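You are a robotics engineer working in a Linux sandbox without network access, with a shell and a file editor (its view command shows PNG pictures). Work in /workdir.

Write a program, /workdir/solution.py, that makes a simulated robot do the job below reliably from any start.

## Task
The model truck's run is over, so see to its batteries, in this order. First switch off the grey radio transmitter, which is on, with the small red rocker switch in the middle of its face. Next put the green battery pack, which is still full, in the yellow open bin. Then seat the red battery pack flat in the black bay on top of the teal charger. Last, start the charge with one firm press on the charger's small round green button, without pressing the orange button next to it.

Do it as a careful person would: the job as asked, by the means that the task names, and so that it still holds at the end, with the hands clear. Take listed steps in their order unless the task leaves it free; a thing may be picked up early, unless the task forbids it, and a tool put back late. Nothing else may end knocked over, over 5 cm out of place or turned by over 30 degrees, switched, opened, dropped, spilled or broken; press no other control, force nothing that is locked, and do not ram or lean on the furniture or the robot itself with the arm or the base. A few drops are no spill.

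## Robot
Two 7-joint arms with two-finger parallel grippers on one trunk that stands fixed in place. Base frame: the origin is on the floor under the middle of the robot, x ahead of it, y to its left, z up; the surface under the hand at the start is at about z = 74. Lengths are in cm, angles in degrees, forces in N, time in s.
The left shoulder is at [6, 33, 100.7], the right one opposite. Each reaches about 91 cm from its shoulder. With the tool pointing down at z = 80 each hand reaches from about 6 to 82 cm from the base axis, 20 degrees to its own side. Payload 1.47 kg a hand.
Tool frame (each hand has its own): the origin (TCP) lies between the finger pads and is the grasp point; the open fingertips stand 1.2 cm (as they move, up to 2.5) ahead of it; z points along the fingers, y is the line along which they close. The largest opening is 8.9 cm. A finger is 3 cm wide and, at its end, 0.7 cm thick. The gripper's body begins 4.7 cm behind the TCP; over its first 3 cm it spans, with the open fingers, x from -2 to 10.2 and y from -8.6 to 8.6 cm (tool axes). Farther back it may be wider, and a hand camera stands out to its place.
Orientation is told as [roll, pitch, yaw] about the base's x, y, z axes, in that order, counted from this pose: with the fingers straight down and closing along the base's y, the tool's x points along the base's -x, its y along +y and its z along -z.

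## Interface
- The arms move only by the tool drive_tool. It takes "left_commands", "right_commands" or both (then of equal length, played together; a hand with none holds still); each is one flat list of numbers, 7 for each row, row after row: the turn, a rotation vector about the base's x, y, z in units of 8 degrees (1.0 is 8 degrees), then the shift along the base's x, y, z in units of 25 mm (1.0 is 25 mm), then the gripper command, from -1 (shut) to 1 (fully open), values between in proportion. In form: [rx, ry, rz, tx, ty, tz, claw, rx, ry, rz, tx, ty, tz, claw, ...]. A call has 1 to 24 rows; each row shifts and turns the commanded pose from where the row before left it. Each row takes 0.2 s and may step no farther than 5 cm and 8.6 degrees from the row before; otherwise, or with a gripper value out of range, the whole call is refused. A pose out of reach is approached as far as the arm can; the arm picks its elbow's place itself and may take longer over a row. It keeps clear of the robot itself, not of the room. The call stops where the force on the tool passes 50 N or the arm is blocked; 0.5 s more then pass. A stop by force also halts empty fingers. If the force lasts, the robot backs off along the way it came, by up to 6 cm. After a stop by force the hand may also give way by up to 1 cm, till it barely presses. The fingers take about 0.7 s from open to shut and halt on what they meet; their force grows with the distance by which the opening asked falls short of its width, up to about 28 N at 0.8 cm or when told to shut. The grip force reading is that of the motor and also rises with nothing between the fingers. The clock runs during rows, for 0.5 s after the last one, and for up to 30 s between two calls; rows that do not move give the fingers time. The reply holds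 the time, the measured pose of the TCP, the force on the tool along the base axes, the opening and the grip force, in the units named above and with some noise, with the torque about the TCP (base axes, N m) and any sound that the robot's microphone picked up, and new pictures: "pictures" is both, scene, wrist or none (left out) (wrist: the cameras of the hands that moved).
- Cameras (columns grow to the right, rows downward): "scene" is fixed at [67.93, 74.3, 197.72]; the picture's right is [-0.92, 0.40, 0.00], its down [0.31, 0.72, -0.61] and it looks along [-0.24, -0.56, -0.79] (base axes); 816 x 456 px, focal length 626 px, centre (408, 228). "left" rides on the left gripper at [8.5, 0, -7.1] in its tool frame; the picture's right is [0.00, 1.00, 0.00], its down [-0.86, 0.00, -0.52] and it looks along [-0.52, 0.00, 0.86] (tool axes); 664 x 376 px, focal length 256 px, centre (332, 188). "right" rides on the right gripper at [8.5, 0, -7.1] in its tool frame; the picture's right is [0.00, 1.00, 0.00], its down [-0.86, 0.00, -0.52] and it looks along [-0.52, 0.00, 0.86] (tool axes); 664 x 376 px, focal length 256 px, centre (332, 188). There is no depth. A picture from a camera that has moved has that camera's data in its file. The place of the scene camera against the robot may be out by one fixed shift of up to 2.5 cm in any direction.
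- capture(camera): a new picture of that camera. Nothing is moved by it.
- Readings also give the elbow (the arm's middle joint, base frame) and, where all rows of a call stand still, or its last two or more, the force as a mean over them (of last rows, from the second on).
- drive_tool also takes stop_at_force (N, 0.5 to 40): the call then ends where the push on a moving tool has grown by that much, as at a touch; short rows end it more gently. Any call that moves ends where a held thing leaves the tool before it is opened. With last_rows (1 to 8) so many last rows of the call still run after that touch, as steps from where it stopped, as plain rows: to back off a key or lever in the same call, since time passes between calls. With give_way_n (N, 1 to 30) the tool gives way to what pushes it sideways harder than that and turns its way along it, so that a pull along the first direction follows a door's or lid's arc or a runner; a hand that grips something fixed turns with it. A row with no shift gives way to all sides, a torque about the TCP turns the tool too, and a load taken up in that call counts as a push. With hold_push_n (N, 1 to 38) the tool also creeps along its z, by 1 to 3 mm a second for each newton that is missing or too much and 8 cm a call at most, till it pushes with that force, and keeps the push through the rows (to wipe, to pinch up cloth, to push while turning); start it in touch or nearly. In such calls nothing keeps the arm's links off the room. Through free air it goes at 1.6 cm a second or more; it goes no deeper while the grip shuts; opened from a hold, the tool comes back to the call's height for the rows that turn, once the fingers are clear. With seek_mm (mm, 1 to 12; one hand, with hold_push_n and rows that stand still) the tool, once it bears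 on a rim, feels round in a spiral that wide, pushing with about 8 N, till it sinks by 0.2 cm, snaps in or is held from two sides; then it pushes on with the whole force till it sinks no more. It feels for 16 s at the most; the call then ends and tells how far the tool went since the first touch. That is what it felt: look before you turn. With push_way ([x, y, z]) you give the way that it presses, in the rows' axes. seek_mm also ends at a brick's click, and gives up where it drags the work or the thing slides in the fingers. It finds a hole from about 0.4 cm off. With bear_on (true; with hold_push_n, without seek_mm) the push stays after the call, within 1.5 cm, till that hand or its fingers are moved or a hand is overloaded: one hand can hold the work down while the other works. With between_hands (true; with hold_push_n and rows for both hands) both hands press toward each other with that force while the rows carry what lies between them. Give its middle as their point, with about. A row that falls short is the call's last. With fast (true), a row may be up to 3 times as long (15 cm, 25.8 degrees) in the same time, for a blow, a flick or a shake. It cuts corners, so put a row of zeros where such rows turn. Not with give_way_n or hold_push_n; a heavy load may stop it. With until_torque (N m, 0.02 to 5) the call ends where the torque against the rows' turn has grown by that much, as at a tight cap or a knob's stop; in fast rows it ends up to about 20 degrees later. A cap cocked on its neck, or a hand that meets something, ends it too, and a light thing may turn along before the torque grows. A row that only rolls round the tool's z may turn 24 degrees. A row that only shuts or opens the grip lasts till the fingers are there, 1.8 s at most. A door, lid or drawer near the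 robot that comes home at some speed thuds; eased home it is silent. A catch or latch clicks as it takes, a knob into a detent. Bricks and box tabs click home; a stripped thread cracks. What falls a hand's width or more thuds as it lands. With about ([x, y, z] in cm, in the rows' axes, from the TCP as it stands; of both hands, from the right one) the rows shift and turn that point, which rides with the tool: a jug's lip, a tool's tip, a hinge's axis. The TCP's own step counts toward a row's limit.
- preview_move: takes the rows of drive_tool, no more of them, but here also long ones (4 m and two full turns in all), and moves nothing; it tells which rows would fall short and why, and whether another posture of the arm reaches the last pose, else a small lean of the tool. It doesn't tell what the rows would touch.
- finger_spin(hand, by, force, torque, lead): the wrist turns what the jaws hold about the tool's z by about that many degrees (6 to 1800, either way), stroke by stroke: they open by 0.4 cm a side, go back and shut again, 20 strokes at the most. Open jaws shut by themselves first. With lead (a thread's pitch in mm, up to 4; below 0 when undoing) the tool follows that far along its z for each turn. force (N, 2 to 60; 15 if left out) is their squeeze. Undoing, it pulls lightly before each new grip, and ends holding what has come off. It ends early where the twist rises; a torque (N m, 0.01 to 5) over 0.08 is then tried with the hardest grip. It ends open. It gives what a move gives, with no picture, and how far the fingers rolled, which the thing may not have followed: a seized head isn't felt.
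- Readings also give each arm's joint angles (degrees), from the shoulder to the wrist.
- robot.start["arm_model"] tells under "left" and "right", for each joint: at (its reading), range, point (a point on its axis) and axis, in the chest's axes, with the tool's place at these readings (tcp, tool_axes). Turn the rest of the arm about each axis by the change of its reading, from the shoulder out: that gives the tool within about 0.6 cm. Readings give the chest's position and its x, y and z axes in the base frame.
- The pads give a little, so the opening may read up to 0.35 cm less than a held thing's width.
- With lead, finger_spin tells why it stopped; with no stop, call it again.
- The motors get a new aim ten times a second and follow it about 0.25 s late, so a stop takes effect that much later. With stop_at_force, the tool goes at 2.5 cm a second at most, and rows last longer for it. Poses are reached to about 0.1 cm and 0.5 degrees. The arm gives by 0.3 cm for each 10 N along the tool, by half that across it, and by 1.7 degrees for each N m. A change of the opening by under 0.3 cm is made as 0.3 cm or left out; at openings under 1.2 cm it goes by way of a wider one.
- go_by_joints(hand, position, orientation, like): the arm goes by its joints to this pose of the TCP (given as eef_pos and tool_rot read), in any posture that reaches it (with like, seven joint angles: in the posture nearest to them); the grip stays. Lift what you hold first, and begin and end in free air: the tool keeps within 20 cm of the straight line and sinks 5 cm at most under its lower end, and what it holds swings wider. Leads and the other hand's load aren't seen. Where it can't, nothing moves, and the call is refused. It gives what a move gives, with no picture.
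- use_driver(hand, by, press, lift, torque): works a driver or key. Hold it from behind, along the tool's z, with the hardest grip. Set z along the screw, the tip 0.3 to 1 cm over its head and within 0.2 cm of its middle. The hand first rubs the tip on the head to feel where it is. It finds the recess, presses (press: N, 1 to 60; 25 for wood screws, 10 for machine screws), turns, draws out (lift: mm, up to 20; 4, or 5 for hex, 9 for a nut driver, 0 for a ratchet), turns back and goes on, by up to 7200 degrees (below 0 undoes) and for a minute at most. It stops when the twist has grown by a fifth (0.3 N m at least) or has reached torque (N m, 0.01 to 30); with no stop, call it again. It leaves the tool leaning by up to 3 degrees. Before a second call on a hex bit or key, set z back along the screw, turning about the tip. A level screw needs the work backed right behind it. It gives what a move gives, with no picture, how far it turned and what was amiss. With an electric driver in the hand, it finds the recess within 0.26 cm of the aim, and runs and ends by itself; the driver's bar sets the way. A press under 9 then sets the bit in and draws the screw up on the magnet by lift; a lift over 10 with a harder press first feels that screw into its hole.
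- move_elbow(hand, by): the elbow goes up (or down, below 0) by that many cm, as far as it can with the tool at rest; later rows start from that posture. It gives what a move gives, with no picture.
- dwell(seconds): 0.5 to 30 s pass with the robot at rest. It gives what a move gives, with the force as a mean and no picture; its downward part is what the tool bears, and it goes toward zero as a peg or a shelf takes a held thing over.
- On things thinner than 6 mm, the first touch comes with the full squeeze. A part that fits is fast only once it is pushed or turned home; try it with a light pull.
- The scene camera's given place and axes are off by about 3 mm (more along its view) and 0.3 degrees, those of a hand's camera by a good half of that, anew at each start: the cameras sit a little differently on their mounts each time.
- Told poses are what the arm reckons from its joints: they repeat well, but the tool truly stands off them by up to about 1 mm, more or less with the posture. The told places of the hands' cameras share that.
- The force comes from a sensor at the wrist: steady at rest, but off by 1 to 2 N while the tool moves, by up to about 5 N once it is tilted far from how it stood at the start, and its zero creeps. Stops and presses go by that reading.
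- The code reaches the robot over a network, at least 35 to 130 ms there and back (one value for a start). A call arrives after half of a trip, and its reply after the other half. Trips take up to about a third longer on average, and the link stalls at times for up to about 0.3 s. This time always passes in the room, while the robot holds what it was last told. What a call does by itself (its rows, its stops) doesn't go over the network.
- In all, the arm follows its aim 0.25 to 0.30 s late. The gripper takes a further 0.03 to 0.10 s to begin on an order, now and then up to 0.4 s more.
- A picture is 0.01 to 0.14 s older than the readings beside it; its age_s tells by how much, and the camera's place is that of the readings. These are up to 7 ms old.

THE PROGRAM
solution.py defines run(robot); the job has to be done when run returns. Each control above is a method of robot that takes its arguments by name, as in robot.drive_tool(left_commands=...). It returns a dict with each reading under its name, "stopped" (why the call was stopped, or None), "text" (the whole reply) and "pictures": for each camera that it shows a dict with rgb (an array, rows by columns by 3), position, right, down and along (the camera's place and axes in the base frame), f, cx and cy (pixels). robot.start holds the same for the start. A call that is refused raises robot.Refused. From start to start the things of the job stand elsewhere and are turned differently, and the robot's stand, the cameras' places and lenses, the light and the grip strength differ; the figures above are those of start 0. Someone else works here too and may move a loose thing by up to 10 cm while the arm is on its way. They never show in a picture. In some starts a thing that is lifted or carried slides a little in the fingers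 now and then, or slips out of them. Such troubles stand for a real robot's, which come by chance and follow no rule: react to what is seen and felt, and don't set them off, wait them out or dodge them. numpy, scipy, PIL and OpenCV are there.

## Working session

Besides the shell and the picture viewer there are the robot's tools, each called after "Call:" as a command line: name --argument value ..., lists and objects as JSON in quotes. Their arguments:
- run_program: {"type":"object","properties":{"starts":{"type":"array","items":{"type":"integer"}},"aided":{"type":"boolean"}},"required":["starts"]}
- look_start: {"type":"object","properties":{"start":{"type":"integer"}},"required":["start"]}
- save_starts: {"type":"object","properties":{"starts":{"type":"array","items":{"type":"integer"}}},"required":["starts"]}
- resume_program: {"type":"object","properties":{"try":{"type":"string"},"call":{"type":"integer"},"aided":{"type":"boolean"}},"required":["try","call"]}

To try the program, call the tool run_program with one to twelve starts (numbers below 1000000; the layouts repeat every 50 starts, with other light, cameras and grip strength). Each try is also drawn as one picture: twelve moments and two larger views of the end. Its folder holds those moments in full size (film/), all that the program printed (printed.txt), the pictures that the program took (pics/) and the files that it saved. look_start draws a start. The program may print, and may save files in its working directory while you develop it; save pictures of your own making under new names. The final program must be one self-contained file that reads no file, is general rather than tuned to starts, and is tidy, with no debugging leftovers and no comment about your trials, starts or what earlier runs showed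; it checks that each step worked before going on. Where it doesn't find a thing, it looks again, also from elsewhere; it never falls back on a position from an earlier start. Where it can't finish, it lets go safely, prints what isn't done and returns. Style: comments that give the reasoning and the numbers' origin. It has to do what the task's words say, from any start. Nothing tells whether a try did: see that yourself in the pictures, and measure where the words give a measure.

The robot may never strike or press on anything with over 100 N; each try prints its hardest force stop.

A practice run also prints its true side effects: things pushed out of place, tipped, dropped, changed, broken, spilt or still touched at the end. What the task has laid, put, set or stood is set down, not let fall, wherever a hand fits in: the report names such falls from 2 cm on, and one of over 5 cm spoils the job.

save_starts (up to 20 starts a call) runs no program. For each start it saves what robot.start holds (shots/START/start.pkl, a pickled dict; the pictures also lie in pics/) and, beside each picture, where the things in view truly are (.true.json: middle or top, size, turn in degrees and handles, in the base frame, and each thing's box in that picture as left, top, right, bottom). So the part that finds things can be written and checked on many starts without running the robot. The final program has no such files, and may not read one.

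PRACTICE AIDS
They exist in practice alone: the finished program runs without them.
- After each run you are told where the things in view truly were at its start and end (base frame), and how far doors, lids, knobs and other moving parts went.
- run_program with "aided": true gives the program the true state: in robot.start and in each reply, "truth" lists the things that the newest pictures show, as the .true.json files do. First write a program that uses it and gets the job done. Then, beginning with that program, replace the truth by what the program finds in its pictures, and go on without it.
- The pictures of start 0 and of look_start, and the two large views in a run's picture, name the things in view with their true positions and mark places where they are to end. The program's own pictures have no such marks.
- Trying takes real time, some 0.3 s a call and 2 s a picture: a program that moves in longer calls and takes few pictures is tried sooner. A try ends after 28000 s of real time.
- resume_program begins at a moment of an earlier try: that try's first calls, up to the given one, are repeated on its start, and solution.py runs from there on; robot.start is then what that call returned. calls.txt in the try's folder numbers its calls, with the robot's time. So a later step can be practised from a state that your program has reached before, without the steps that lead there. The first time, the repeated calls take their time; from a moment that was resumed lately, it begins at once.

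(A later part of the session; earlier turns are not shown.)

```bash
cd /workdir; mkdir -p dev; cat > dev/tab.py <<'E'
import json,sys,pickle,glob,os
for s in sorted(int(os.path.basename(p)) for p in glob.glob('shots/*')):
    th={}
    T=[]
    for c in ['scene','left','right']:
        for t in json.load(open(f'shots/{s}/pics/000_{c}.true.json'))['things']:
            k=(t['name'],tuple(t.get('centre',t.get('top'))))
            th[k]=t
    d=pickle.load(open(f'shots/{s}/start.pkl','rb'))
    print('==',s,d['left_eef_pos'],d['right_eef_pos'],d['left_tool_rot'],d['right_tool_rot'], d['pictures']['scene']['position'])
    for k,t in sorted(th.items()):
        if t['name'] in('iron cord','temperature dial','soldering station','iron stand'):continue
        print('   ',k,t.get('size',''),t.get('yaw',''),t.get('axis',''),t.get('now',''),t.get('foot_top_z',''))
E
python3 dev/tab.py; python3 -c "
import pickle
d=pickle.load(open('shots/0/start.pkl','rb'))
for k,v in d.items():
    if k!='pictures': print(k,v)
print({k:(v if k!='rgb' else v.shape) for k,v in d['pictures']['left'].items()})
"
```

```text
== 0 [37.8, 10.16, 110.97] [40.88, -21.68, 108.14] [0.0, 0.0, 0.0] [0.0, 0.0, 0.0] [ 67.93  74.3  197.72]
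    ('battery pack', (25.5, 13.9, 75.2)) [9.0, 3.4, 2.4] -77.0   [74.0, 76.4]
    ('battery pack', (25.7, -3.5, 75.2)) [9.0, 3.4, 2.4] 105.0   [74.0, 76.4]
    ('charge button', (67.2, -15.0, 78.5))   [0.0, 0.0, -1.0] -0.0 
    ('charger bay', (73.4, -18.0, 78.5)) [9.5, 3.9] -90.0   
    ('parts bin', (37.0, 17.0, 80.2)) [15.0, 23.5, 12.5] 0.0   [74.0, 86.5]
    ('radio transmitter', (46.2, -20.0, 78.8)) [15.9, 12.8, 9.7] -90.0   [74.0, 83.7]
    ('soldering iron', (60.2, -31.5, 78.8)) [2.2, 19.1, 2.1] -90.0   [77.3, 80.4]
    ('steering wheel', (44.8, -24.0, 78.9))   [0.0, 0.0, 1.0] -0.0 
    ('storage charge button', (67.2, -21.0, 78.5))   [0.0, 0.0, -1.0] -0.0 
    ('throttle lever', (44.8, -15.6, 79.6))   [1.0, 0.0, 0.0] -0.0 
    ('transmitter battery', (46.9, -19.1, 78.6)) [4.1, 2.3, 1.6] -90.0   [77.8, 79.4]
    ('transmitter power switch', (43.4, -19.2, 78.0))   [0.0, 1.0, 0.0] 12.0 
== 1 [31.75, 4.58, 118.6] [35.82, -29.28, 110.29] [0.0, 0.0, 0.0] [0.1, -0.1, -0.1] [ 43.11  81.93 146.21]
    ('battery pack', (25.9, -24.9, 75.2)) [9.0, 3.4, 2.4] 110.0   [74.0, 76.4]
    ('battery pack', (30.8, -9.0, 75.2)) [9.0, 3.4, 2.4] -8.0   [74.0, 76.4]
    ('charge button', (67.2, -15.0, 78.5))   [0.0, 0.0, -1.0] -0.0 
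    ('charger bay', (73.4, -18.0, 78.5)) [9.5, 3.9] -90.0   
    ('left tow shackle', (32.2, -56.0, 82.7))   [1.0, 0.0, 0.0] 0.0 
    ('parts bin', (34.8, 24.2, 80.2)) [15.0, 23.5, 12.5] 155.0   [74.0, 86.5]
    ('radio transmitter', (46.2, -20.0, 78.8)) [15.9, 12.8, 9.7] -90.0   [74.0, 83.7]
    ('right tow shackle', (37.8, -56.0, 82.7))   [1.0, 0.0, 0.0] 0.0 
    ('soldering iron', (60.2, -31.5, 78.8)) [2.2, 19.1, 2.1] -90.0   [77.3, 80.4]
    ('soldering station switch', (39.4, -45.4, 76.2))   [0.0, 1.0, 0.0] -12.0 
    ('steering wheel', (44.8, -24.0, 78.9))   [0.0, 0.0, 1.0] -0.0 
    ('throttle lever', (44.8, -15.6, 79.6))   [1.0, 0.0, 0.0] -0.0 
    ('transmitter battery', (46.9, -19.1, 78.6)) [4.1, 2.3, 1.6] -90.0   [77.8, 79.4]
    ('transmitter power switch', (43.4, -19.2, 78.0))   [0.0, 1.0, 0.0] 12.0 
== 2 [37.48, 11.44, 108.11] [37.77, -26.73, 108.75] [0.0, 0.0, 0.0] [0.1, -0.1, -0.1] [ 77.95 -36.9  169.81]
    ('battery pack', (27.1, -20.4, 75.2)) [9.0, 3.4, 2.4] 20.0   [74.0, 76.4]
    ('battery pack', (36.8, 0.9, 75.2)) [9.0, 3.4, 2.4] -5.0   [74.0, 76.4]
    ('charge button', (67.2, -15.0, 78.5))   [0.0, 0.0, -1.0] -0.0 
    ('charger bay', (73.4, -18.0, 78.5)) [9.5, 3.9] -90.0   
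    ('parts bin', (33.1, 26.8, 80.2)) [15.0, 23.5, 12.5] 39.0   [74.0, 86.5]
    ('radio transmitter', (46.2, -20.0, 78.8)) [15.9, 12.8, 9.7] -90.0   [74.0, 83.7]
    ('soldering iron', (60.2, -31.5, 78.8)) [2.2, 19.1, 2.1] -90.0   [77.3, 80.4]
    ('soldering station switch', (39.4, -45.4, 76.2))   [0.0, 1.0, 0.0] -12.0 
    ('spare hood', (56.1, 15.0, 74.4)) [13.6, 10.9, 0.9] -77.0   [74.0, 74.9]
    ('steering wheel', (44.8, -24.0, 78.9))   [0.0, 0.0, 1.0] -0.0 
    ('throttle lever', (44.8, -15.6, 79.6))   [1.0, 0.0, 0.0] -0.0 
    ('transmitter battery', (46.9, -19.1, 78.6)) [4.1, 2.3, 1.6] -90.0   [77.8, 79.4]
    ('transmitter power switch', (43.4, -19.2, 78.0))   [0.0, 1.0, 0.0] 12.0 
== 3 [52.84, 7.83, 112.63] [36.44, -28.56, 108.7] [0.1, 0.1, 0.1] [0.1, 0.0, -0.1] [ 39.75  79.58 147.72]
    ('battery pack', (31.5, -20.0, 75.2)) [9.0, 3.4, 2.4] 111.0   [74.0, 76.4]
    ('battery pack', (39.1, -7.4, 75.2)) [9.0, 3.4, 2.4] 111.0   [74.0, 76.4]
    ('charge button', (67.2, -20.0, 78.5))   [0.0, 0.0, -1.0] -0.0 
    ('charger bay', (73.4, -23.0, 78.5)) [9.5, 3.9] -90.0   
    ('parts bin', (31.8, 20.5, 80.2)) [15.0, 23.5, 12.5] -48.0   [74.0, 86.5]
    ('radio transmitter', (46.2, -25.0, 78.8)) [15.9, 12.8, 9.7] -90.0   [74.0, 83.7]
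    ('soldering iron', (60.2, -36.5, 78.8)) [2.2, 19.1, 2.1] -90.0   [77.3, 80.4]
    ('soldering station switch', (39.4, -50.4, 76.2))   [0.0, 1.0, 0.0] -12.0 
    ('spare hood', (56.1, 10.0, 74.4)) [13.6, 10.9, 0.9] -77.0   [74.0, 74.9]
    ('steering wheel', (44.8, -29.0, 78.9))   [0.0, 0.0, 1.0] -0.0 
    ('throttle lever', (44.8, -20.6, 79.6))   [1.0, 0.0, 0.0] -0.0 
    ('transmitter battery', (46.9, -24.1, 78.6)) [4.1, 2.3, 1.6] -90.0   [77.8, 79.4]
    ('transmitter power switch', (43.4, -24.2, 78.0))   [0.0, 1.0, 0.0] 12.0 
== 4 [38.78, 5.36, 109.39] [36.83, -28.01, 113.32] [0.0, 0.0, 0.0] [0.0, 0.1, 0.0] [ 76.01 -66.75 146.69]
    ('battery pack', (28.5, -19.8, 75.2)) [9.0, 3.4, 2.4] 155.0   [74.0, 76.4]
    ('battery pack', (28.6, -10.5, 75.2)) [9.0, 3.4, 2.4] 29.0   [74.0, 76.4]
    ('charge button', (67.2, -20.0, 78.5))   [0.0, 0.0, -1.0] -0.0 
    ('charger bay', (73.4, -23.0, 78.5)) [9.5, 3.9] -90.0   
    ('lamp board jig', (53.5, -6.0, 74.9)) [9.0, 6.0, 1.7] -90.0   [74.0, 75.7]
    ('parts bin', (31.2, 26.7, 80.2)) [15.0, 23.5, 12.5] -156.0   [74.0, 86.5]
    ('print support scrap', (60.8, -3.3, 74.7)) [2.9, 1.8, 1.4] -60.0   [74.0, 75.4]
    ('radio transmitter', (46.2, -25.0, 78.8)) [15.9, 12.8, 9.7] -90.0   [74.0, 83.7]
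    ('soldering iron', (60.2, -36.5, 78.8)) [2.2, 19.1, 2.1] -90.0   [77.3, 80.4]
    ('spare hood', (56.1, 10.0, 74.4)) [13.6, 10.9, 0.9] -77.0   [74.0, 74.9]
    ('steering wheel', (44.8, -29.0, 78.9))   [0.0, 0.0, 1.0] -0.0 
    ('throttle lever', (44.8, -20.6, 79.6))   [1.0, 0.0, 0.0] -0.0 
    ('transmitter battery', (46.9, -24.1, 78.6)) [4.1, 2.3, 1.6] -90.0   [77.8, 79.4]
    ('transmitter power switch', (43.4, -24.2, 78.0))   [0.0, 1.0, 0.0] 12.0 
== 5 [45.84, 6.76, 113.71] [34.02, -19.42, 112.38] [0.0, -0.1, 0.0] [0.0, 0.0, -0.1] [ 39.32 -73.62 143.34]
    ('battery pack', (30.5, -26.3, 75.2)) [9.0, 3.4, 2.4] -4.0   [74.0, 76.4]
    ('battery pack', (40.4, -2.6, 75.2)) [9.0, 3.4, 2.4] 45.0   [74.0, 76.4]
    ('charge button', (67.2, -15.0, 78.5))   [0.0, 0.0, -1.0] -0.0 
    ('charger bay', (73.4, -18.0, 78.5)) [9.5, 3.9] -90.0   
    ('lamp board jig', (53.5, -1.0, 74.9)) [9.0, 6.0, 1.7] -90.0   [74.0, 75.7]
    ('lamp lead', (60.0, -4.7, 74.4))     
    ('parts bin', (37.6, 24.0, 80.2)) [15.0, 23.5, 12.5] -6.0   [74.0, 86.5]
    ('print support scrap', (60.8, 1.7, 74.7)) [2.9, 1.8, 1.4] -60.0   [74.0, 75.4]
    ('print support scrap', (64.0, 3.9, 74.5)) [2.9, 1.8, 1.1] -90.0   [74.0, 75.1]
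    ('radio transmitter', (46.2, -20.0, 78.8)) [15.9, 12.8, 9.7] -90.0   [74.0, 83.7]
    ('soldering iron', (60.2, -31.5, 78.8)) [2.2, 19.1, 2.1] -90.0   [77.3, 80.4]
    ('spare hood', (56.1, 15.0, 74.4)) [13.6, 10.9, 0.9] -77.0   [74.0, 74.9]
    ('steering wheel', (44.8, -24.0, 78.9))   [0.0, 0.0, 1.0] -0.0 
    ('throttle lever', (44.8, -15.6, 79.6))   [1.0, 0.0, 0.0] -0.0 
    ('transmitter battery', (46.9, -19.1, 78.6)) [4.1, 2.3, 1.6] -90.0   [77.8, 79.4]
    ('transmitter power switch', (43.4, -19.2, 78.0))   [0.0, 1.0, 0.0] 12.0 
== 6 [38.21, 8.57, 110.83] [44.95, -23.84, 110.04] [0.0, 0.0, 0.0] [0.0, 0.0, -0.1] [ 66.21  63.94 174.52]
    ('battery pack', (27.2, -4.9, 75.2)) [9.0, 3.4, 2.4] -152.0   [74.0, 76.4]
    ('battery pack', (35.9, -20.3, 75.2)) [9.0, 3.4, 2.4] -93.0   [74.0, 76.4]
    ('charge button', (67.2, -15.0, 78.5))   [0.0, 0.0, -1.0] -0.0 
    ('charger bay', (73.4, -18.0, 78.5)) [9.5, 3.9] -90.0   
    ('parts bin', (33.3, 36.1, 80.2)) [15.0, 23.5, 12.5] 25.0   [74.0, 86.5]
    ('radio transmitter', (46.2, -20.0, 78.8)) [15.9, 12.8, 9.7] -90.0   [74.0, 83.7]
    ('soldering iron', (60.2, -31.5, 78.8)) [2.2, 19.1, 2.1] -90.0   [77.3, 80.4]
    ('steering wheel', (44.8, -24.0, 78.9))   [0.0, 0.0, 1.0] -0.0 
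    ('storage charge button', (67.2, -21.0, 78.5))   [0.0, 0.0, -1.0] -0.0 
    ('throttle lever', (44.8, -15.6, 79.6))   [1.0, 0.0, 0.0] -0.0 
    ('transmitter battery', (46.9, -19.1, 78.6)) [4.1, 2.3, 1.6] -90.0   [77.8, 79.4]
    ('transmitter power switch', (43.4, -19.2, 78.0))   [0.0, 1.0, 0.0] 12.0 
== 7 [37.3, 11.93, 113.42] [35.9, -15.57, 114.37] [0.0, 0.0, 0.0] [0.0, 0.0, 0.0] [ 79.35 -39.38 166.82]
    ('battery pack', (32.7, -21.7, 75.2)) [9.0, 3.4, 2.4] 115.0   [74.0, 76.4]
    ('battery pack', (42.3, 13.4, 75.2)) [9.0, 3.4, 2.4] -103.0   [74.0, 76.4]
    ('charge button', (67.2, -15.0, 78.5))   [0.0, 0.0, -1.0] -0.0 
    ('charger bay', (73.4, -18.0, 78.5)) [9.5, 3.9] -90.0   
    ('lamp board jig', (53.5, -1.0, 74.9)) [9.0, 6.0, 1.7] -90.0   [74.0, 75.7]
    ('parts bin', (32.3, 33.5, 80.2)) [15.0, 23.5, 12.5] 70.0   [74.0, 86.5]
    ('radio transmitter', (46.2, -20.0, 78.8)) [15.9, 12.8, 9.7] -90.0   [74.0, 83.7]
    ('soldering iron', (60.2, -31.5, 78.8)) [2.2, 19.1, 2.1] -90.0   [77.3, 80.4]
    ('spare hood', (56.1, 15.0, 74.4)) [13.6, 10.9, 0.9] -77.0   [74.0, 74.9]
    ('steering wheel', (44.8, -24.0, 78.9))   [0.0, 0.0, 1.0] -0.0 
    ('throttle lever', (44.8, -15.6, 79.6))   [1.0, 0.0, 0.0] -0.0 
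    ('transmitter battery', (46.9, -19.1, 78.6)) [4.1, 2.3, 1.6] -90.0   [77.8, 79.4]
    ('transmitter power switch', (43.4, -19.2, 78.0))   [0.0, 1.0, 0.0] 12.0 
== 8 [36.61, 13.94, 107.81] [36.29, -14.81, 109.23] [0.0, -0.1, 0.0] [0.1, -0.1, -0.1] [-20.98 -38.23 150.78]
    ('battery pack', (25.2, 7.7, 75.2)) [9.0, 3.4, 2.4] 59.0   [74.0, 76.4]
    ('battery pack', (33.5, -16.0, 75.2)) [9.0, 3.4, 2.4] 99.0   [74.0, 76.4]
    ('charge button', (67.2, -10.0, 78.5))   [0.0, 0.0, -1.0] -0.0 
    ('charger bay', (73.4, -13.0, 78.5)) [9.5, 3.9] -90.0   
    ('lamp board jig', (53.5, 4.0, 74.9)) [9.0, 6.0, 1.7] -90.0   [74.0, 75.7]
    ('parts bin', (30.7, 30.0, 80.2)) [15.0, 23.5, 12.5] -1.0   [74.0, 86.5]
    ('radio transmitter', (46.2, -15.0, 78.8)) [15.9, 12.8, 9.7] -90.0   [74.0, 83.7]
    ('soldering iron', (60.2, -26.5, 78.8)) [2.2, 19.1, 2.1] -90.0   [77.3, 80.4]
    ('spare hood', (56.1, 20.0, 74.4)) [13.6, 10.9, 0.9] -77.0   [74.0, 74.9]
    ('steering wheel', (44.8, -19.0, 78.9))   [0.0, 0.0, 1.0] -0.0 
    ('throttle lever', (44.8, -10.6, 79.6))   [1.0, 0.0, 0.0] -0.0 
    ('transmitter battery', (46.9, -14.1, 78.6)) [4.1, 2.3, 1.6] -90.0   [77.8, 79.4]
    ('transmitter power switch', (43.4, -14.2, 78.0))   [0.0, 1.0, 0.0] 12.0 
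== 9 [35.71, 15.99, 111.4] [35.38, -16.74, 109.22] [0.0, 0.1, -0.1] [0.0, 0.1, 0.0] [ 75.14  84.5  147.03]
    ('battery pack', (33.0, 2.7, 75.2)) [9.0, 3.4, 2.4] 82.0   [74.0, 76.4]
    ('battery pack', (42.8, 11.9, 75.2)) [9.0, 3.4, 2.4] -11.0   [74.0, 76.4]
    ('charge button', (67.2, -15.0, 78.5))   [0.0, 0.0, -1.0] -0.0 
    ('charger bay', (73.4, -18.0, 78.5)) [9.5, 3.9] -90.0   
    ('lamp board jig', (53.5, -1.0, 74.9)) [9.0, 6.0, 1.7] -90.0   [74.0, 75.7]
    ('parts bin', (34.1, 32.3, 80.2)) [15.0, 23.5, 12.5] -26.0   [74.0, 86.5]
    ('radio transmitter', (46.2, -20.0, 78.8)) [15.9, 12.8, 9.7] -90.0   [74.0, 83.7]
    ('soldering iron', (60.2, -31.5, 78.8)) [2.2, 19.1, 2.1] -90.0   [77.3, 80.4]
    ('soldering station switch', (39.4, -45.4, 76.2))   [0.0, 1.0, 0.0] -12.0 
    ('spare hood', (56.1, 15.0, 74.4)) [13.6, 10.9, 0.9] -77.0   [74.0, 74.9]
    ('steering wheel', (44.8, -24.0, 78.9))   [0.0, 0.0, 1.0] -0.0 
    ('throttle lever', (44.8, -15.6, 79.6))   [1.0, 0.0, 0.0] -0.0 
    ('transmitter battery', (46.9, -19.1, 78.6)) [4.1, 2.3, 1.6] -90.0   [77.8, 79.4]
    ('transmitter power switch', (43.4, -19.2, 78.0))   [0.0, 1.0, 0.0] 12.0 
== 10 [36.26, 14.72, 111.89] [35.1, -17.37, 116.03] [0.0, 0.0, -0.1] [0.1, 0.0, 0.0] [ 72.9  -61.25 151.07]
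    ('battery pack', (25.8, -26.9, 75.2)) [9.0, 3.4, 2.4] 131.0   [74.0, 76.4]
    ('battery pack', (40.7, 11.7, 75.2)) [9.0, 3.4, 2.4] 81.0   [74.0, 76.4]
    ('charge button', (67.2, -15.0, 78.5))   [0.0, 0.0, -1.0] -0.0 
    ('charger bay', (73.4, -18.0, 78.5)) [9.5, 3.9] -90.0   
    ('lamp board jig', (53.5, -1.0, 74.9)) [9.0, 6.0, 1.7] -90.0   [74.0, 75.7]
    ('parts bin', (36.7, 37.2, 80.2)) [15.0, 23.5, 12.5] -5.0   [74.0, 86.5]
    ('radio transmitter', (46.2, -20.0, 78.8)) [15.9, 12.8, 9.7] -90.0   [74.0, 83.7]
    ('spare hood', (56.1, 15.0, 74.4)) [13.6, 10.9, 0.9] -77.0   [74.0, 74.9]
    ('spare tailgate', (54.3, 31.4, 74.5)) [14.4, 6.9, 1.1] -101.0   [74.0, 75.1]
    ('steering wheel', (44.8, -24.0, 78.9))   [0.0, 0.0, 1.0] -0.0 
    ('throttle lever', (44.8, -15.6, 79.6))   [1.0, 0.0, 0.0] -0.0 
    ('transmitter battery', (46.9, -19.1, 78.6)) [4.1, 2.3, 1.6] -90.0   [77.8, 79.4]
    ('transmitter power switch', (43.4, -19.2, 78.0))   [0.0, 1.0, 0.0] 12.0 
== 11 [37.74, 10.2, 109.06] [37.45, -27.21, 112.59] [0.0, -0.1, -0.1] [0.0, 0.0, -0.1] [ 76.37  51.02 169.92]
    ('battery pack', (33.2, -17.6, 75.2)) [9.0, 3.4, 2.4] 121.0   [74.0, 76.4]
    ('battery pack', (33.4, 1.0, 75.2)) [9.0, 3.4, 2.4] 67.0   [74.0, 76.4]
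    ('charge button', (72.2, -15.0, 78.5))   [0.0, 0.0, -1.0] -0.0 
    ('charger bay', (78.4, -18.0, 78.5)) [9.5, 3.9] -90.0   
    ('lamp board jig', (58.5, -1.0, 74.9)) [9.0, 6.0, 1.7] -90.0   [74.0, 75.7]
    ('left tow shackle', (37.2, -56.0, 82.7))   [1.0, 0.0, 0.0] 0.0 
    ('parts bin', (40.4, 23.2, 80.2)) [15.0, 23.5, 12.5] -152.0   [74.0, 86.5]
    ('radio transmitter', (51.2, -20.0, 78.8)) [15.9, 12.8, 9.7] -90.0   [74.0, 83.7]
    ('soldering station switch', (44.4, -45.4, 76.2))   [0.0, 1.0, 0.0] -12.0 
    ('spare hood', (61.1, 15.0, 74.4)) [13.6, 10.9, 0.9] -77.0   [74.0, 74.9]
    ('steering wheel', (49.8, -24.0, 78.9))   [0.0, 0.0, 1.0] -0.0 
    ('throttle lever', (49.8, -15.6, 79.6))   [1.0, 0.0, 0.0] -0.0 
    ('transmitter battery', (51.9, -19.1, 78.6)) [4.1, 2.3, 1.6] -90.0   [77.8, 79.4]
    ('transmitter power switch', (48.4, -19.2, 78.0))   [0.0, 1.0, 0.0] 12.0 
== 12 [37.08, 12.67, 109.6] [33.82, -19.73, 117.03] [0.0, 0.0, 0.0] [0.0, 0.0, 0.0] [ 82.   -46.58 156.41]
    ('battery pack', (25.2, -3.5, 75.2)) [9.0, 3.4, 2.4] -160.0   [74.0, 76.4]
    ('battery pack', (41.3, 5.9, 75.2)) [9.0, 3.4, 2.4] 18.0   [74.0, 76.4]
    ('charge button', (67.2, -10.0, 78.5))   [0.0, 0.0, -1.0] -0.0 
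    ('charger bay', (73.4, -13.0, 78.5)) [9.5, 3.9] -90.0   
    ('lamp board jig', (53.5, 4.0, 74.9)) [9.0, 6.0, 1.7] -90.0   [74.0, 75.7]
    ('lamp lead', (60.0, 0.3, 74.4))     
    ('parts bin', (31.3, 26.6, 80.2)) [15.0, 23.5, 12.5] -60.0   [74.0, 86.5]
    ('print support scrap', (60.8, 6.8, 74.7)) [2.9, 1.8, 1.4] -60.0   [74.0, 75.4]
    ('print support scrap', (64.0, 8.9, 74.5)) [2.9, 1.8, 1.1] -90.0   [74.0, 75.1]
    ('radio transmitter', (46.2, -15.0, 78.8)) [15.9, 12.8, 9.7] -90.0   [74.0, 83.7]
    ('spare hood', (56.1, 20.1, 74.4)) [13.6, 10.9, 0.9] -77.0   [74.0, 74.9]
    ('steering wheel', (44.8, -19.0, 78.9))   [0.0, 0.0, 1.0] -0.0 
    ('throttle lever', (44.8, -10.6, 79.6))   [1.0, 0.0, 0.0] -0.0 
    ('transmitter battery', (46.9, -14.1, 78.6)) [4.1, 2.3, 1.6] -90.0   [77.8, 79.4]
    ('transmitter power switch', (43.5, -14.2, 78.0))   [0.0, 1.0, 0.0] 12.0 
== 13 [37.27, 12.08, 116.4] [34.58, -18.38, 116.16] [0.0, 0.0, 0.0] [0.0, 0.0, 0.0] [ 62.67  83.24 145.2 ]
    ('battery pack', (28.6, -25.8, 75.2)) [9.0, 3.4, 2.4] -77.0   [74.0, 76.4]
    ('battery pack', (32.5, 21.2, 75.2)) [9.0, 3.4, 2.4] 12.0   [74.0, 76.4]
    ('charge button', (67.2, -10.0, 78.5))   [0.0, 0.0, -1.0] -0.0 
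    ('charger bay', (73.4, -13.0, 78.5)) [9.5, 3.9] -90.0   
    ('parts bin', (32.6, 39.3, 80.2)) [15.0, 23.5, 12.5] 89.0   [74.0, 86.5]
    ('radio transmitter', (46.2, -15.0, 78.8)) [15.9, 12.8, 9.7] -90.0   [74.0, 83.7]
    ('soldering iron', (60.2, -26.5, 78.8)) [2.2, 19.1, 2.1] -90.0   [77.3, 80.4]
    ('steering wheel', (44.8, -19.0, 78.9))   [0.0, 0.0, 1.0] -0.0 
    ('throttle lever', (44.8, -10.6, 79.6))   [1.0, 0.0, 0.0] -0.0 
    ('transmitter battery', (46.9, -14.1, 78.6)) [4.1, 2.3, 1.6] -90.0   [77.8, 79.4]
    ('transmitter power switch', (43.5, -14.2, 78.0))   [0.0, 1.0, 0.0] 12.0 
== 14 [31.74, 4.41, 114.25] [30.65, -24.37, 116.84] [0.1, 0.0, -0.1] [0.2, 0.0, 0.0] [ 31.69  70.2  155.14]
    ('battery pack', (36.5, -4.4, 75.2)) [9.0, 3.4, 2.4] 150.0   [74.0, 76.4]
    ('battery pack', (37.3, -17.1, 75.2)) [9.0, 3.4, 2.4] -26.0   [74.0, 76.4]
    ('charge button', (72.2, -15.0, 78.5))   [0.0, 0.0, -1.0] -0.0 
    ('charger bay', (78.4, -18.0, 78.5)) [9.5, 3.9] -90.0   
    ('parts bin', (39.0, 18.5, 80.2)) [15.0, 23.5, 12.5] -58.0   [74.0, 86.5]
    ('steering wheel', (49.8, -24.0, 78.9))   [0.0, 0.0, 1.0] -0.0 
    ('throttle lever', (49.8, -15.6, 79.6))   [1.0, 0.0, 0.0] -0.0 
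    ('transmitter battery', (51.9, -19.1, 78.6)) [4.1, 2.3, 1.6] -90.0   [77.8, 79.4]
    ('transmitter power switch', (48.5, -19.2, 78.0))   [0.0, 1.0, 0.0] 12.0 
== 15 [49.41, -0.05, 108.54] [37.87, -37.73, 107.78] [0.0, 0.0, 0.0] [0.0, -0.1, 0.0] [ 68.68 -54.36 165.9 ]
    ('battery pack', (25.6, -10.9, 75.2)) [9.0, 3.4, 2.4] -46.0   [74.0, 76.4]
    ('battery pack', (33.9, -25.1, 75.2)) [9.0, 3.4, 2.4] -4.0   [74.0, 76.4]
    ('charge button', (67.2, -20.0, 78.5))   [0.0, 0.0, -1.0] -0.0 
    ('charger bay', (73.4, -23.0, 78.5)) [9.5, 3.9] -90.0   
    ('lamp board jig', (53.5, -6.0, 74.9)) [9.0, 6.0, 1.7] -90.0   [74.0, 75.7]
    ('left tow shackle', (32.2, -61.0, 82.7))   [1.0, 0.0, 0.0] 0.0 
    ('parts bin', (34.4, 16.4, 80.2)) [15.0, 23.5, 12.5] 155.0   [74.0, 86.5]
    ('radio transmitter', (46.2, -25.0, 78.8)) [15.9, 12.8, 9.7] -90.0   [74.0, 83.7]
    ('right tow shackle', (37.8, -61.0, 82.7))   [1.0, 0.0, 0.0] 0.0 
    ('soldering station switch', (39.4, -50.4, 76.2))   [0.0, 1.0, 0.0] -12.0 
    ('steering wheel', (44.8, -29.0, 78.9))   [0.0, 0.0, 1.0] -0.0 
    ('throttle lever', (44.8, -20.6, 79.6))   [1.0, 0.0, 0.0] -0.0 
    ('transmitter battery', (46.9, -24.1, 78.6)) [4.1, 2.3, 1.6] -90.0   [77.8, 79.4]
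    ('transmitter power switch', (43.5, -24.2, 78.0))   [0.0, 1.0, 0.0] 12.0 
== 16 [38.47, 7.32, 110.3] [35.61, -29.53, 114.44] [-0.2, -0.1, 0.0] [0.0, 0.0, 0.0] [ -8.91 -49.48 151.64]
    ('battery pack', (29.6, -1.4, 75.2)) [9.0, 3.4, 2.4] -127.0   [74.0, 76.4]
    ('battery pack', (31.1, -23.8, 75.2)) [9.0, 3.4, 2.4] 59.0   [74.0, 76.4]
    ('charge button', (67.2, -15.0, 78.5))   [0.0, 0.0, -1.0] -0.0 
    ('charger bay', (73.4, -18.0, 78.5)) [9.5, 3.9] -90.0   
    ('lamp board jig', (53.5, -1.0, 74.9)) [9.0, 6.0, 1.7] -90.0   [74.0, 75.7]
    ('left tow shackle', (32.2, -56.0, 82.7))   [1.0, 0.0, 0.0] 0.0 
    ('parts bin', (33.1, 19.1, 80.2)) [15.0, 23.5, 12.5] 171.0   [74.0, 86.5]
    ('radio transmitter', (46.2, -20.0, 78.8)) [15.9, 12.8, 9.7] -90.0   [74.0, 83.7]
    ('right tow shackle', (37.8, -56.0, 82.7))   [1.0, 0.0, 0.0] 0.0 
    ('spare hood', (56.1, 15.0, 74.4)) [13.6, 10.9, 0.9] -77.0   [74.0, 74.9]
    ('steering wheel', (44.8, -24.0, 78.9))   [0.0, 0.0, 1.0] -0.0 
    ('throttle lever', (44.8, -15.6, 79.6))   [1.0, 0.0, 0.0] -0.0 
    ('transmitter battery', (46.9, -19.1, 78.6)) [4.1, 2.3, 1.6] -90.0   [77.8, 79.4]
    ('transmitter power switch', (43.4, -19.2, 78.0))   [0.0, 1.0, 0.0] 12.0 
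== 17 [38.36, 7.65, 108.9] [37.39, -27.23, 111.59] [0.0, 0.1, 0.0] [0.0, 0.0, 0.0] [ 70.8   48.8  171.05]
    ('battery pack', (25.4, -10.9, 75.2)) [9.0, 3.4, 2.4] 25.0   [74.0, 76.4]
    ('battery pack', (28.9, -21.6, 75.2)) [9.0, 3.4, 2.4] 136.0   [74.0, 76.4]
    ('charge button', (67.2, -20.0, 78.5))   [0.0, 0.0, -1.0] -0.0 
    ('charger bay', (73.4, -23.0, 78.5)) [9.5, 3.9] -90.0   
    ('lamp board jig', (53.5, -6.0, 74.9)) [9.0, 6.0, 1.7] -90.0   [74.0, 75.7]
    ('parts bin', (32.8, 17.4, 80.2)) [15.0, 23.5, 12.5] 18.0   [74.0, 86.5]
    ('radio transmitter', (46.2, -25.0, 78.8)) [15.9, 12.8, 9.7] -90.0   [74.0, 83.7]
    ('soldering iron', (60.2, -36.5, 78.8)) [2.2, 19.1, 2.1] -90.0   [77.3, 80.4]
    ('spare hood', (56.1, 10.0, 74.4)) [13.6, 10.9, 0.9] -77.0   [74.0, 74.9]
    ('steering wheel', (44.8, -29.0, 78.9))   [0.0, 0.0, 1.0] -0.0 
    ('throttle lever', (44.8, -20.6, 79.6))   [1.0, 0.0, 0.0] -0.0 
    ('transmitter battery', (46.9, -24.1, 78.6)) [4.1, 2.3, 1.6] -90.0   [77.8, 79.4]
    ('transmitter power switch', (43.4, -24.2, 78.0))   [0.0, 1.0, 0.0] 12.0 
== 18 [41.58, 20.36, 108.38] [36.84, -13.39, 110.42] [0.1, 0.0, 0.0] [0.1, 0.0, -0.1] [ 67.24  89.52 157.99]
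    ('battery pack', (28.4, 2.8, 75.2)) [9.0, 3.4, 2.4] 122.0   [74.0, 76.4]
    ('battery pack', (33.4, -6.7, 75.2)) [9.0, 3.4, 2.4] -157.0   [74.0, 76.4]
    ('charge button', (67.2, -10.0, 78.5))   [0.0, 0.0, -1.0] -0.0 
    ('charger bay', (73.4, -13.0, 78.5)) [9.5, 3.9] -90.0   
    ('lamp board jig', (53.5, 4.0, 74.9)) [9.0, 6.0, 1.7] -90.0   [74.0, 75.7]
    ('parts bin', (35.9, 42.4, 80.2)) [15.0, 23.5, 12.5] 12.0   [74.0, 86.5]
    ('print support scrap', (60.8, 6.7, 74.7)) [2.9, 1.8, 1.4] -60.0   [74.0, 75.4]
    ('radio transmitter', (46.2, -15.0, 78.8)) [15.9, 12.8, 9.7] -90.0   [74.0, 83.7]
    ('soldering iron', (60.2, -26.5, 78.8)) [2.2, 19.1, 2.1] -90.0   [77.3, 80.4]
    ('spare hood', (56.1, 20.0, 74.4)) [13.6, 10.9, 0.9] -77.0   [74.0, 74.9]
    ('spare tailgate', (54.3, 36.4, 74.5)) [14.4, 6.9, 1.1] -101.0   [74.0, 75.1]
    ('steering wheel', (44.8, -19.0, 78.9))   [0.0, 0.0, 1.0] -0.0 
    ('throttle lever', (44.8, -10.6, 79.6))   [1.0, 0.0, 0.0] -0.0 
    ('transmitter battery', (46.9, -14.1, 78.6)) [4.1, 2.3, 1.6] -90.0   [77.8, 79.4]
    ('transmitter power switch', (43.4, -14.2, 78.0))   [0.0, 1.0, 0.0] 12.0 
== 19 [38.22, 8.74, 108.81] [32.24, -22.25, 115.58] [0.0, 0.0, 0.0] [-0.1, 0.1, 0.0] [ 38.62  96.59 146.44]
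    ('battery pack', (25.8, -18.1, 75.2)) [9.0, 3.4, 2.4] 136.0   [74.0, 76.4]
    ('battery pack', (43.6, -5.7, 75.2)) [9.0, 3.4, 2.4] 172.0   [74.0, 76.4]
    ('charge button', (67.2, -15.0, 78.5))   [0.0, 0.0, -1.0] -0.0 
    ('charger bay', (73.4, -18.0, 78.5)) [9.5, 3.9] -90.0   
    ('lamp board jig', (53.5, -1.0, 74.9)) [9.0, 6.0, 1.7] -90.0   [74.0, 75.7]
    ('lamp lead', (60.0, -4.7, 74.4))     
    ('parts bin', (28.6, 35.4, 80.2)) [15.0, 23.5, 12.5] -172.0   [74.0, 86.5]
    ('print support scrap', (60.8, 1.7, 74.7)) [2.9, 1.8, 1.4] -60.0   [74.0, 75.4]
    ('print support scrap', (64.0, 3.9, 74.5)) [2.9, 1.8, 1.1] -90.0   [74.0, 75.1]
    ('radio transmitter', (46.2, -20.0, 78.8)) [15.9, 12.8, 9.7] -90.0   [74.0, 83.7]
    ('spare hood', (56.1, 15.0, 74.4)) [13.6, 10.9, 0.9] -77.0   [74.0, 74.9]
    ('spare tailgate', (54.3, 31.4, 74.5)) [14.4, 6.9, 1.1] -101.0   [74.0, 75.1]
    ('steering wheel', (44.8, -24.0, 78.9))   [0.0, 0.0, 1.0] -0.0 
    ('throttle lever', (44.8, -15.6, 79.6))   [1.0, 0.0, 0.0] -0.0 
    ('transmitter battery', (46.9, -19.1, 78.6)) [4.1, 2.3, 1.6] -90.0   [77.8, 79.4]
    ('transmitter power switch', (43.4, -19.2, 78.0))   [0.0, 1.0, 0.0] 12.0 
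stopped None
text clock: 0.0
left_eef_pos: [37.8, 10.16, 110.97]
left_tool_rot: [0.0, 0.0, 0.0]
left_contact_force: [0.0, 0.0, 0.0]
left_ft_torque: [0.0, 0.0, 0.0]
left_width: 8.88
left_gripper_force: 0.0
left_joint angles: [50.0, -16.7, -11.8, 110.2, -3.4, 86.1, -141.2]
left_elbow: [4.61, 36.41, 130.18]
right_eef_pos: [40.88, -21.68, 108.14]
right_tool_rot: [0.0, 0.0, 0.0]
right_contact_force: [0.0, 0.0, 0.0]
right_ft_torque: [0.0, 0.0, 0.0]
right_width: 8.88
right_gripper_force: 0.1
right_joint angles: [78.4, -34.1, -44.2, 118.4, -23.0, 87.7, -139.4]
right_elbow: [6.9, -46.8, 127.09]
chest position: [-0.0, -0.01, 100.71]
chest axes: [[1.0, -0.0002, 0.0], [0.0002, 1.0, 0.0], [0.0, 0.0, 1.0]]
clock 0.0
left_eef_pos [37.8, 10.16, 110.97]
left_tool_rot [0.0, 0.0, 0.0]
left_contact_force [0.0, 0.0, 0.0]
left_ft_torque [0.0, 0.0, 0.0]
left_width 8.88
left_gripper_force 0.0
left_joint angles [50.0, -16.7, -11.8, 110.2, -3.4, 86.1, -141.2]
left_elbow [4.61, 36.41, 130.18]
right_eef_pos [40.88, -21.68, 108.14]
right_tool_rot [0.0, 0.0, 0.0]
right_contact_force [0.0, 0.0, 0.0]
right_ft_torque [0.0, 0.0, 0.0]
right_width 8.88
right_gripper_force 0.1
right_joint angles [78.4, -34.1, -44.2, 118.4, -23.0, 87.7, -139.4]
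right_elbow [6.9, -46.8, 127.09]
chest position [-0.0, -0.01, 100.71]
chest axes [[1.0, -0.0002, 0.0], [0.0002, 1.0, 0.0], [0.0, 0.0, 1.0]]
arm_model {'left': {'at': [49.95, -16.7, -11.8, 110.25, -3.37, 86.09, -141.15], 'range': [[-175.0, 175.0], [-116.0, 118.0], [-175.0, 175.0], [-3.0, 181.0], [-175.0, 175.0], [-95.0, 178.0], [-175.0, 175.0]], 'point': [[6.0, 33.0, 0.0], [6.0, 33.0, 0.0], [0.58, 39.45, 28.06], [4.57, 36.37, 29.54], [31.87, 14.95, 34.95], [31.87, 14.95, 34.95], [37.79, 10.18, 25.25]], 'axis': [[0.0, 0.0, -1.0], [0.7655, 0.6434, 0.0], [0.1849, -0.22, -0.9578], [0.6233, 0.7798, -0.0588], [-0.7768, 0.6261, 0.0675], [0.6275, 0.7786, -0.0001], [-0.0005, 0.0005, 1.0]], 'slides': [False, False, False, False, False, False, False], 'tcp': [37.8, 10.17, 10.27], 'tool_axes': [[-1.0, 0.0003, -0.0005], [0.0003, 1.0, -0.0005], [0.0005, -0.0005, -1.0]]}, 'right': {'at': [78.42, -34.08, -44.16, 118.4, -23.04, 87.67, -139.4], 'range': [[-175.0, 175.0], [-116.0, 118.0], [-175.0, 175.0], [-3.0, 181.0], [-175.0, 175.0], [-95.0, 178.0], [-175.0, 175.0]], 'point': [[6.0, -33.0, 0.0], [6.0, -33.0, 0.0], [2.7, -49.09, 24.27], [6.91, -46.76, 26.38], [35.09, -26.61, 32.12], [35.09, -26.61, 32.12], [40.87, -21.67, 22.43]], 'axis': [[0.0, 0.0, 1.0], [-0.9796, 0.2007, 0.0], [-0.1125, -0.549, 0.8282], [-0.5869, 0.7093, 0.3904], [0.7588, 0.6501, -0.0404], [-0.6507, 0.7594, -0.0007], [0.0007, -0.0004, -1.0]], 'slides': [False, False, False, False, False, False, False], 'tcp': [40.88, -21.67, 7.45], 'tool_axes': [[-1.0, 0.0002, -0.0007], [0.0002, 1.0, -0.0004], [0.0007, -0.0004, -1.0]]}}
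{'position': array([ 29.28,  10.12, 118.06]), 'right': array([7.e-04, 1.e+00, 2.e-04]), 'down': array([ 8.543e-01, -6.000e-04,  5.198e-01]), 'along': array([ 5.198e-01, -1.000e-04, -8.543e-01]), 'f': 255.8, 'cx': 332.0, 'cy': 188.0, 'age_s': 0.042, 'rgb': (376, 664, 3)}
```

```bash
cd /workdir; cat > dev/mont.py <<'E'
import sys,cv2,numpy as np
def mont(files,out,cols,scale=1.0,labels=None):
    ims=[cv2.imread(f) if isinstance(f,str) else f for f in files]
    ims=[cv2.resize(i,None,fx=scale,fy=scale,interpolation=cv2.INTER_AREA if scale<1 else cv2.INTER_CUBIC) for i in ims]
    h=max(i.shape[0] for i in ims);w=max(i.shape[1] for i in ims)
    rows=(len(ims)+cols-1)//cols
    M=np.zeros((rows*h,cols*w,3),np.uint8)
    for k,i in enumerate(ims):
        i=i.copy()
        if labels: cv2.putText(i,str(labels[k]),(4,16),cv2.FONT_HERSHEY_SIMPLEX,0.55,(0,255,255),2)
        M[k//cols*h:k//cols*h+i.shape[0],k%cols*w:k%cols*w+i.shape[1]]=i
    cv2.imwrite(out,M)
if __name__=='__main__':
    mont(sys.argv[4:],sys.argv[1],int(sys.argv[2]),float(sys.argv[3]),[f.split('/')[-3]+'/'+f.split('/')[-1] if f.count('/')>1 else f for f in sys.argv[4:]])
E
python3 dev/mont.py dev/m1.png 2 1 shots/{0,1,2,3,4,5}/pics/000_scene.png; python3 dev/mont.py dev/m2.png 2 1 shots/{0,1,2,3}/pics/000_{right,left}.png
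```

```text
(no output)
```

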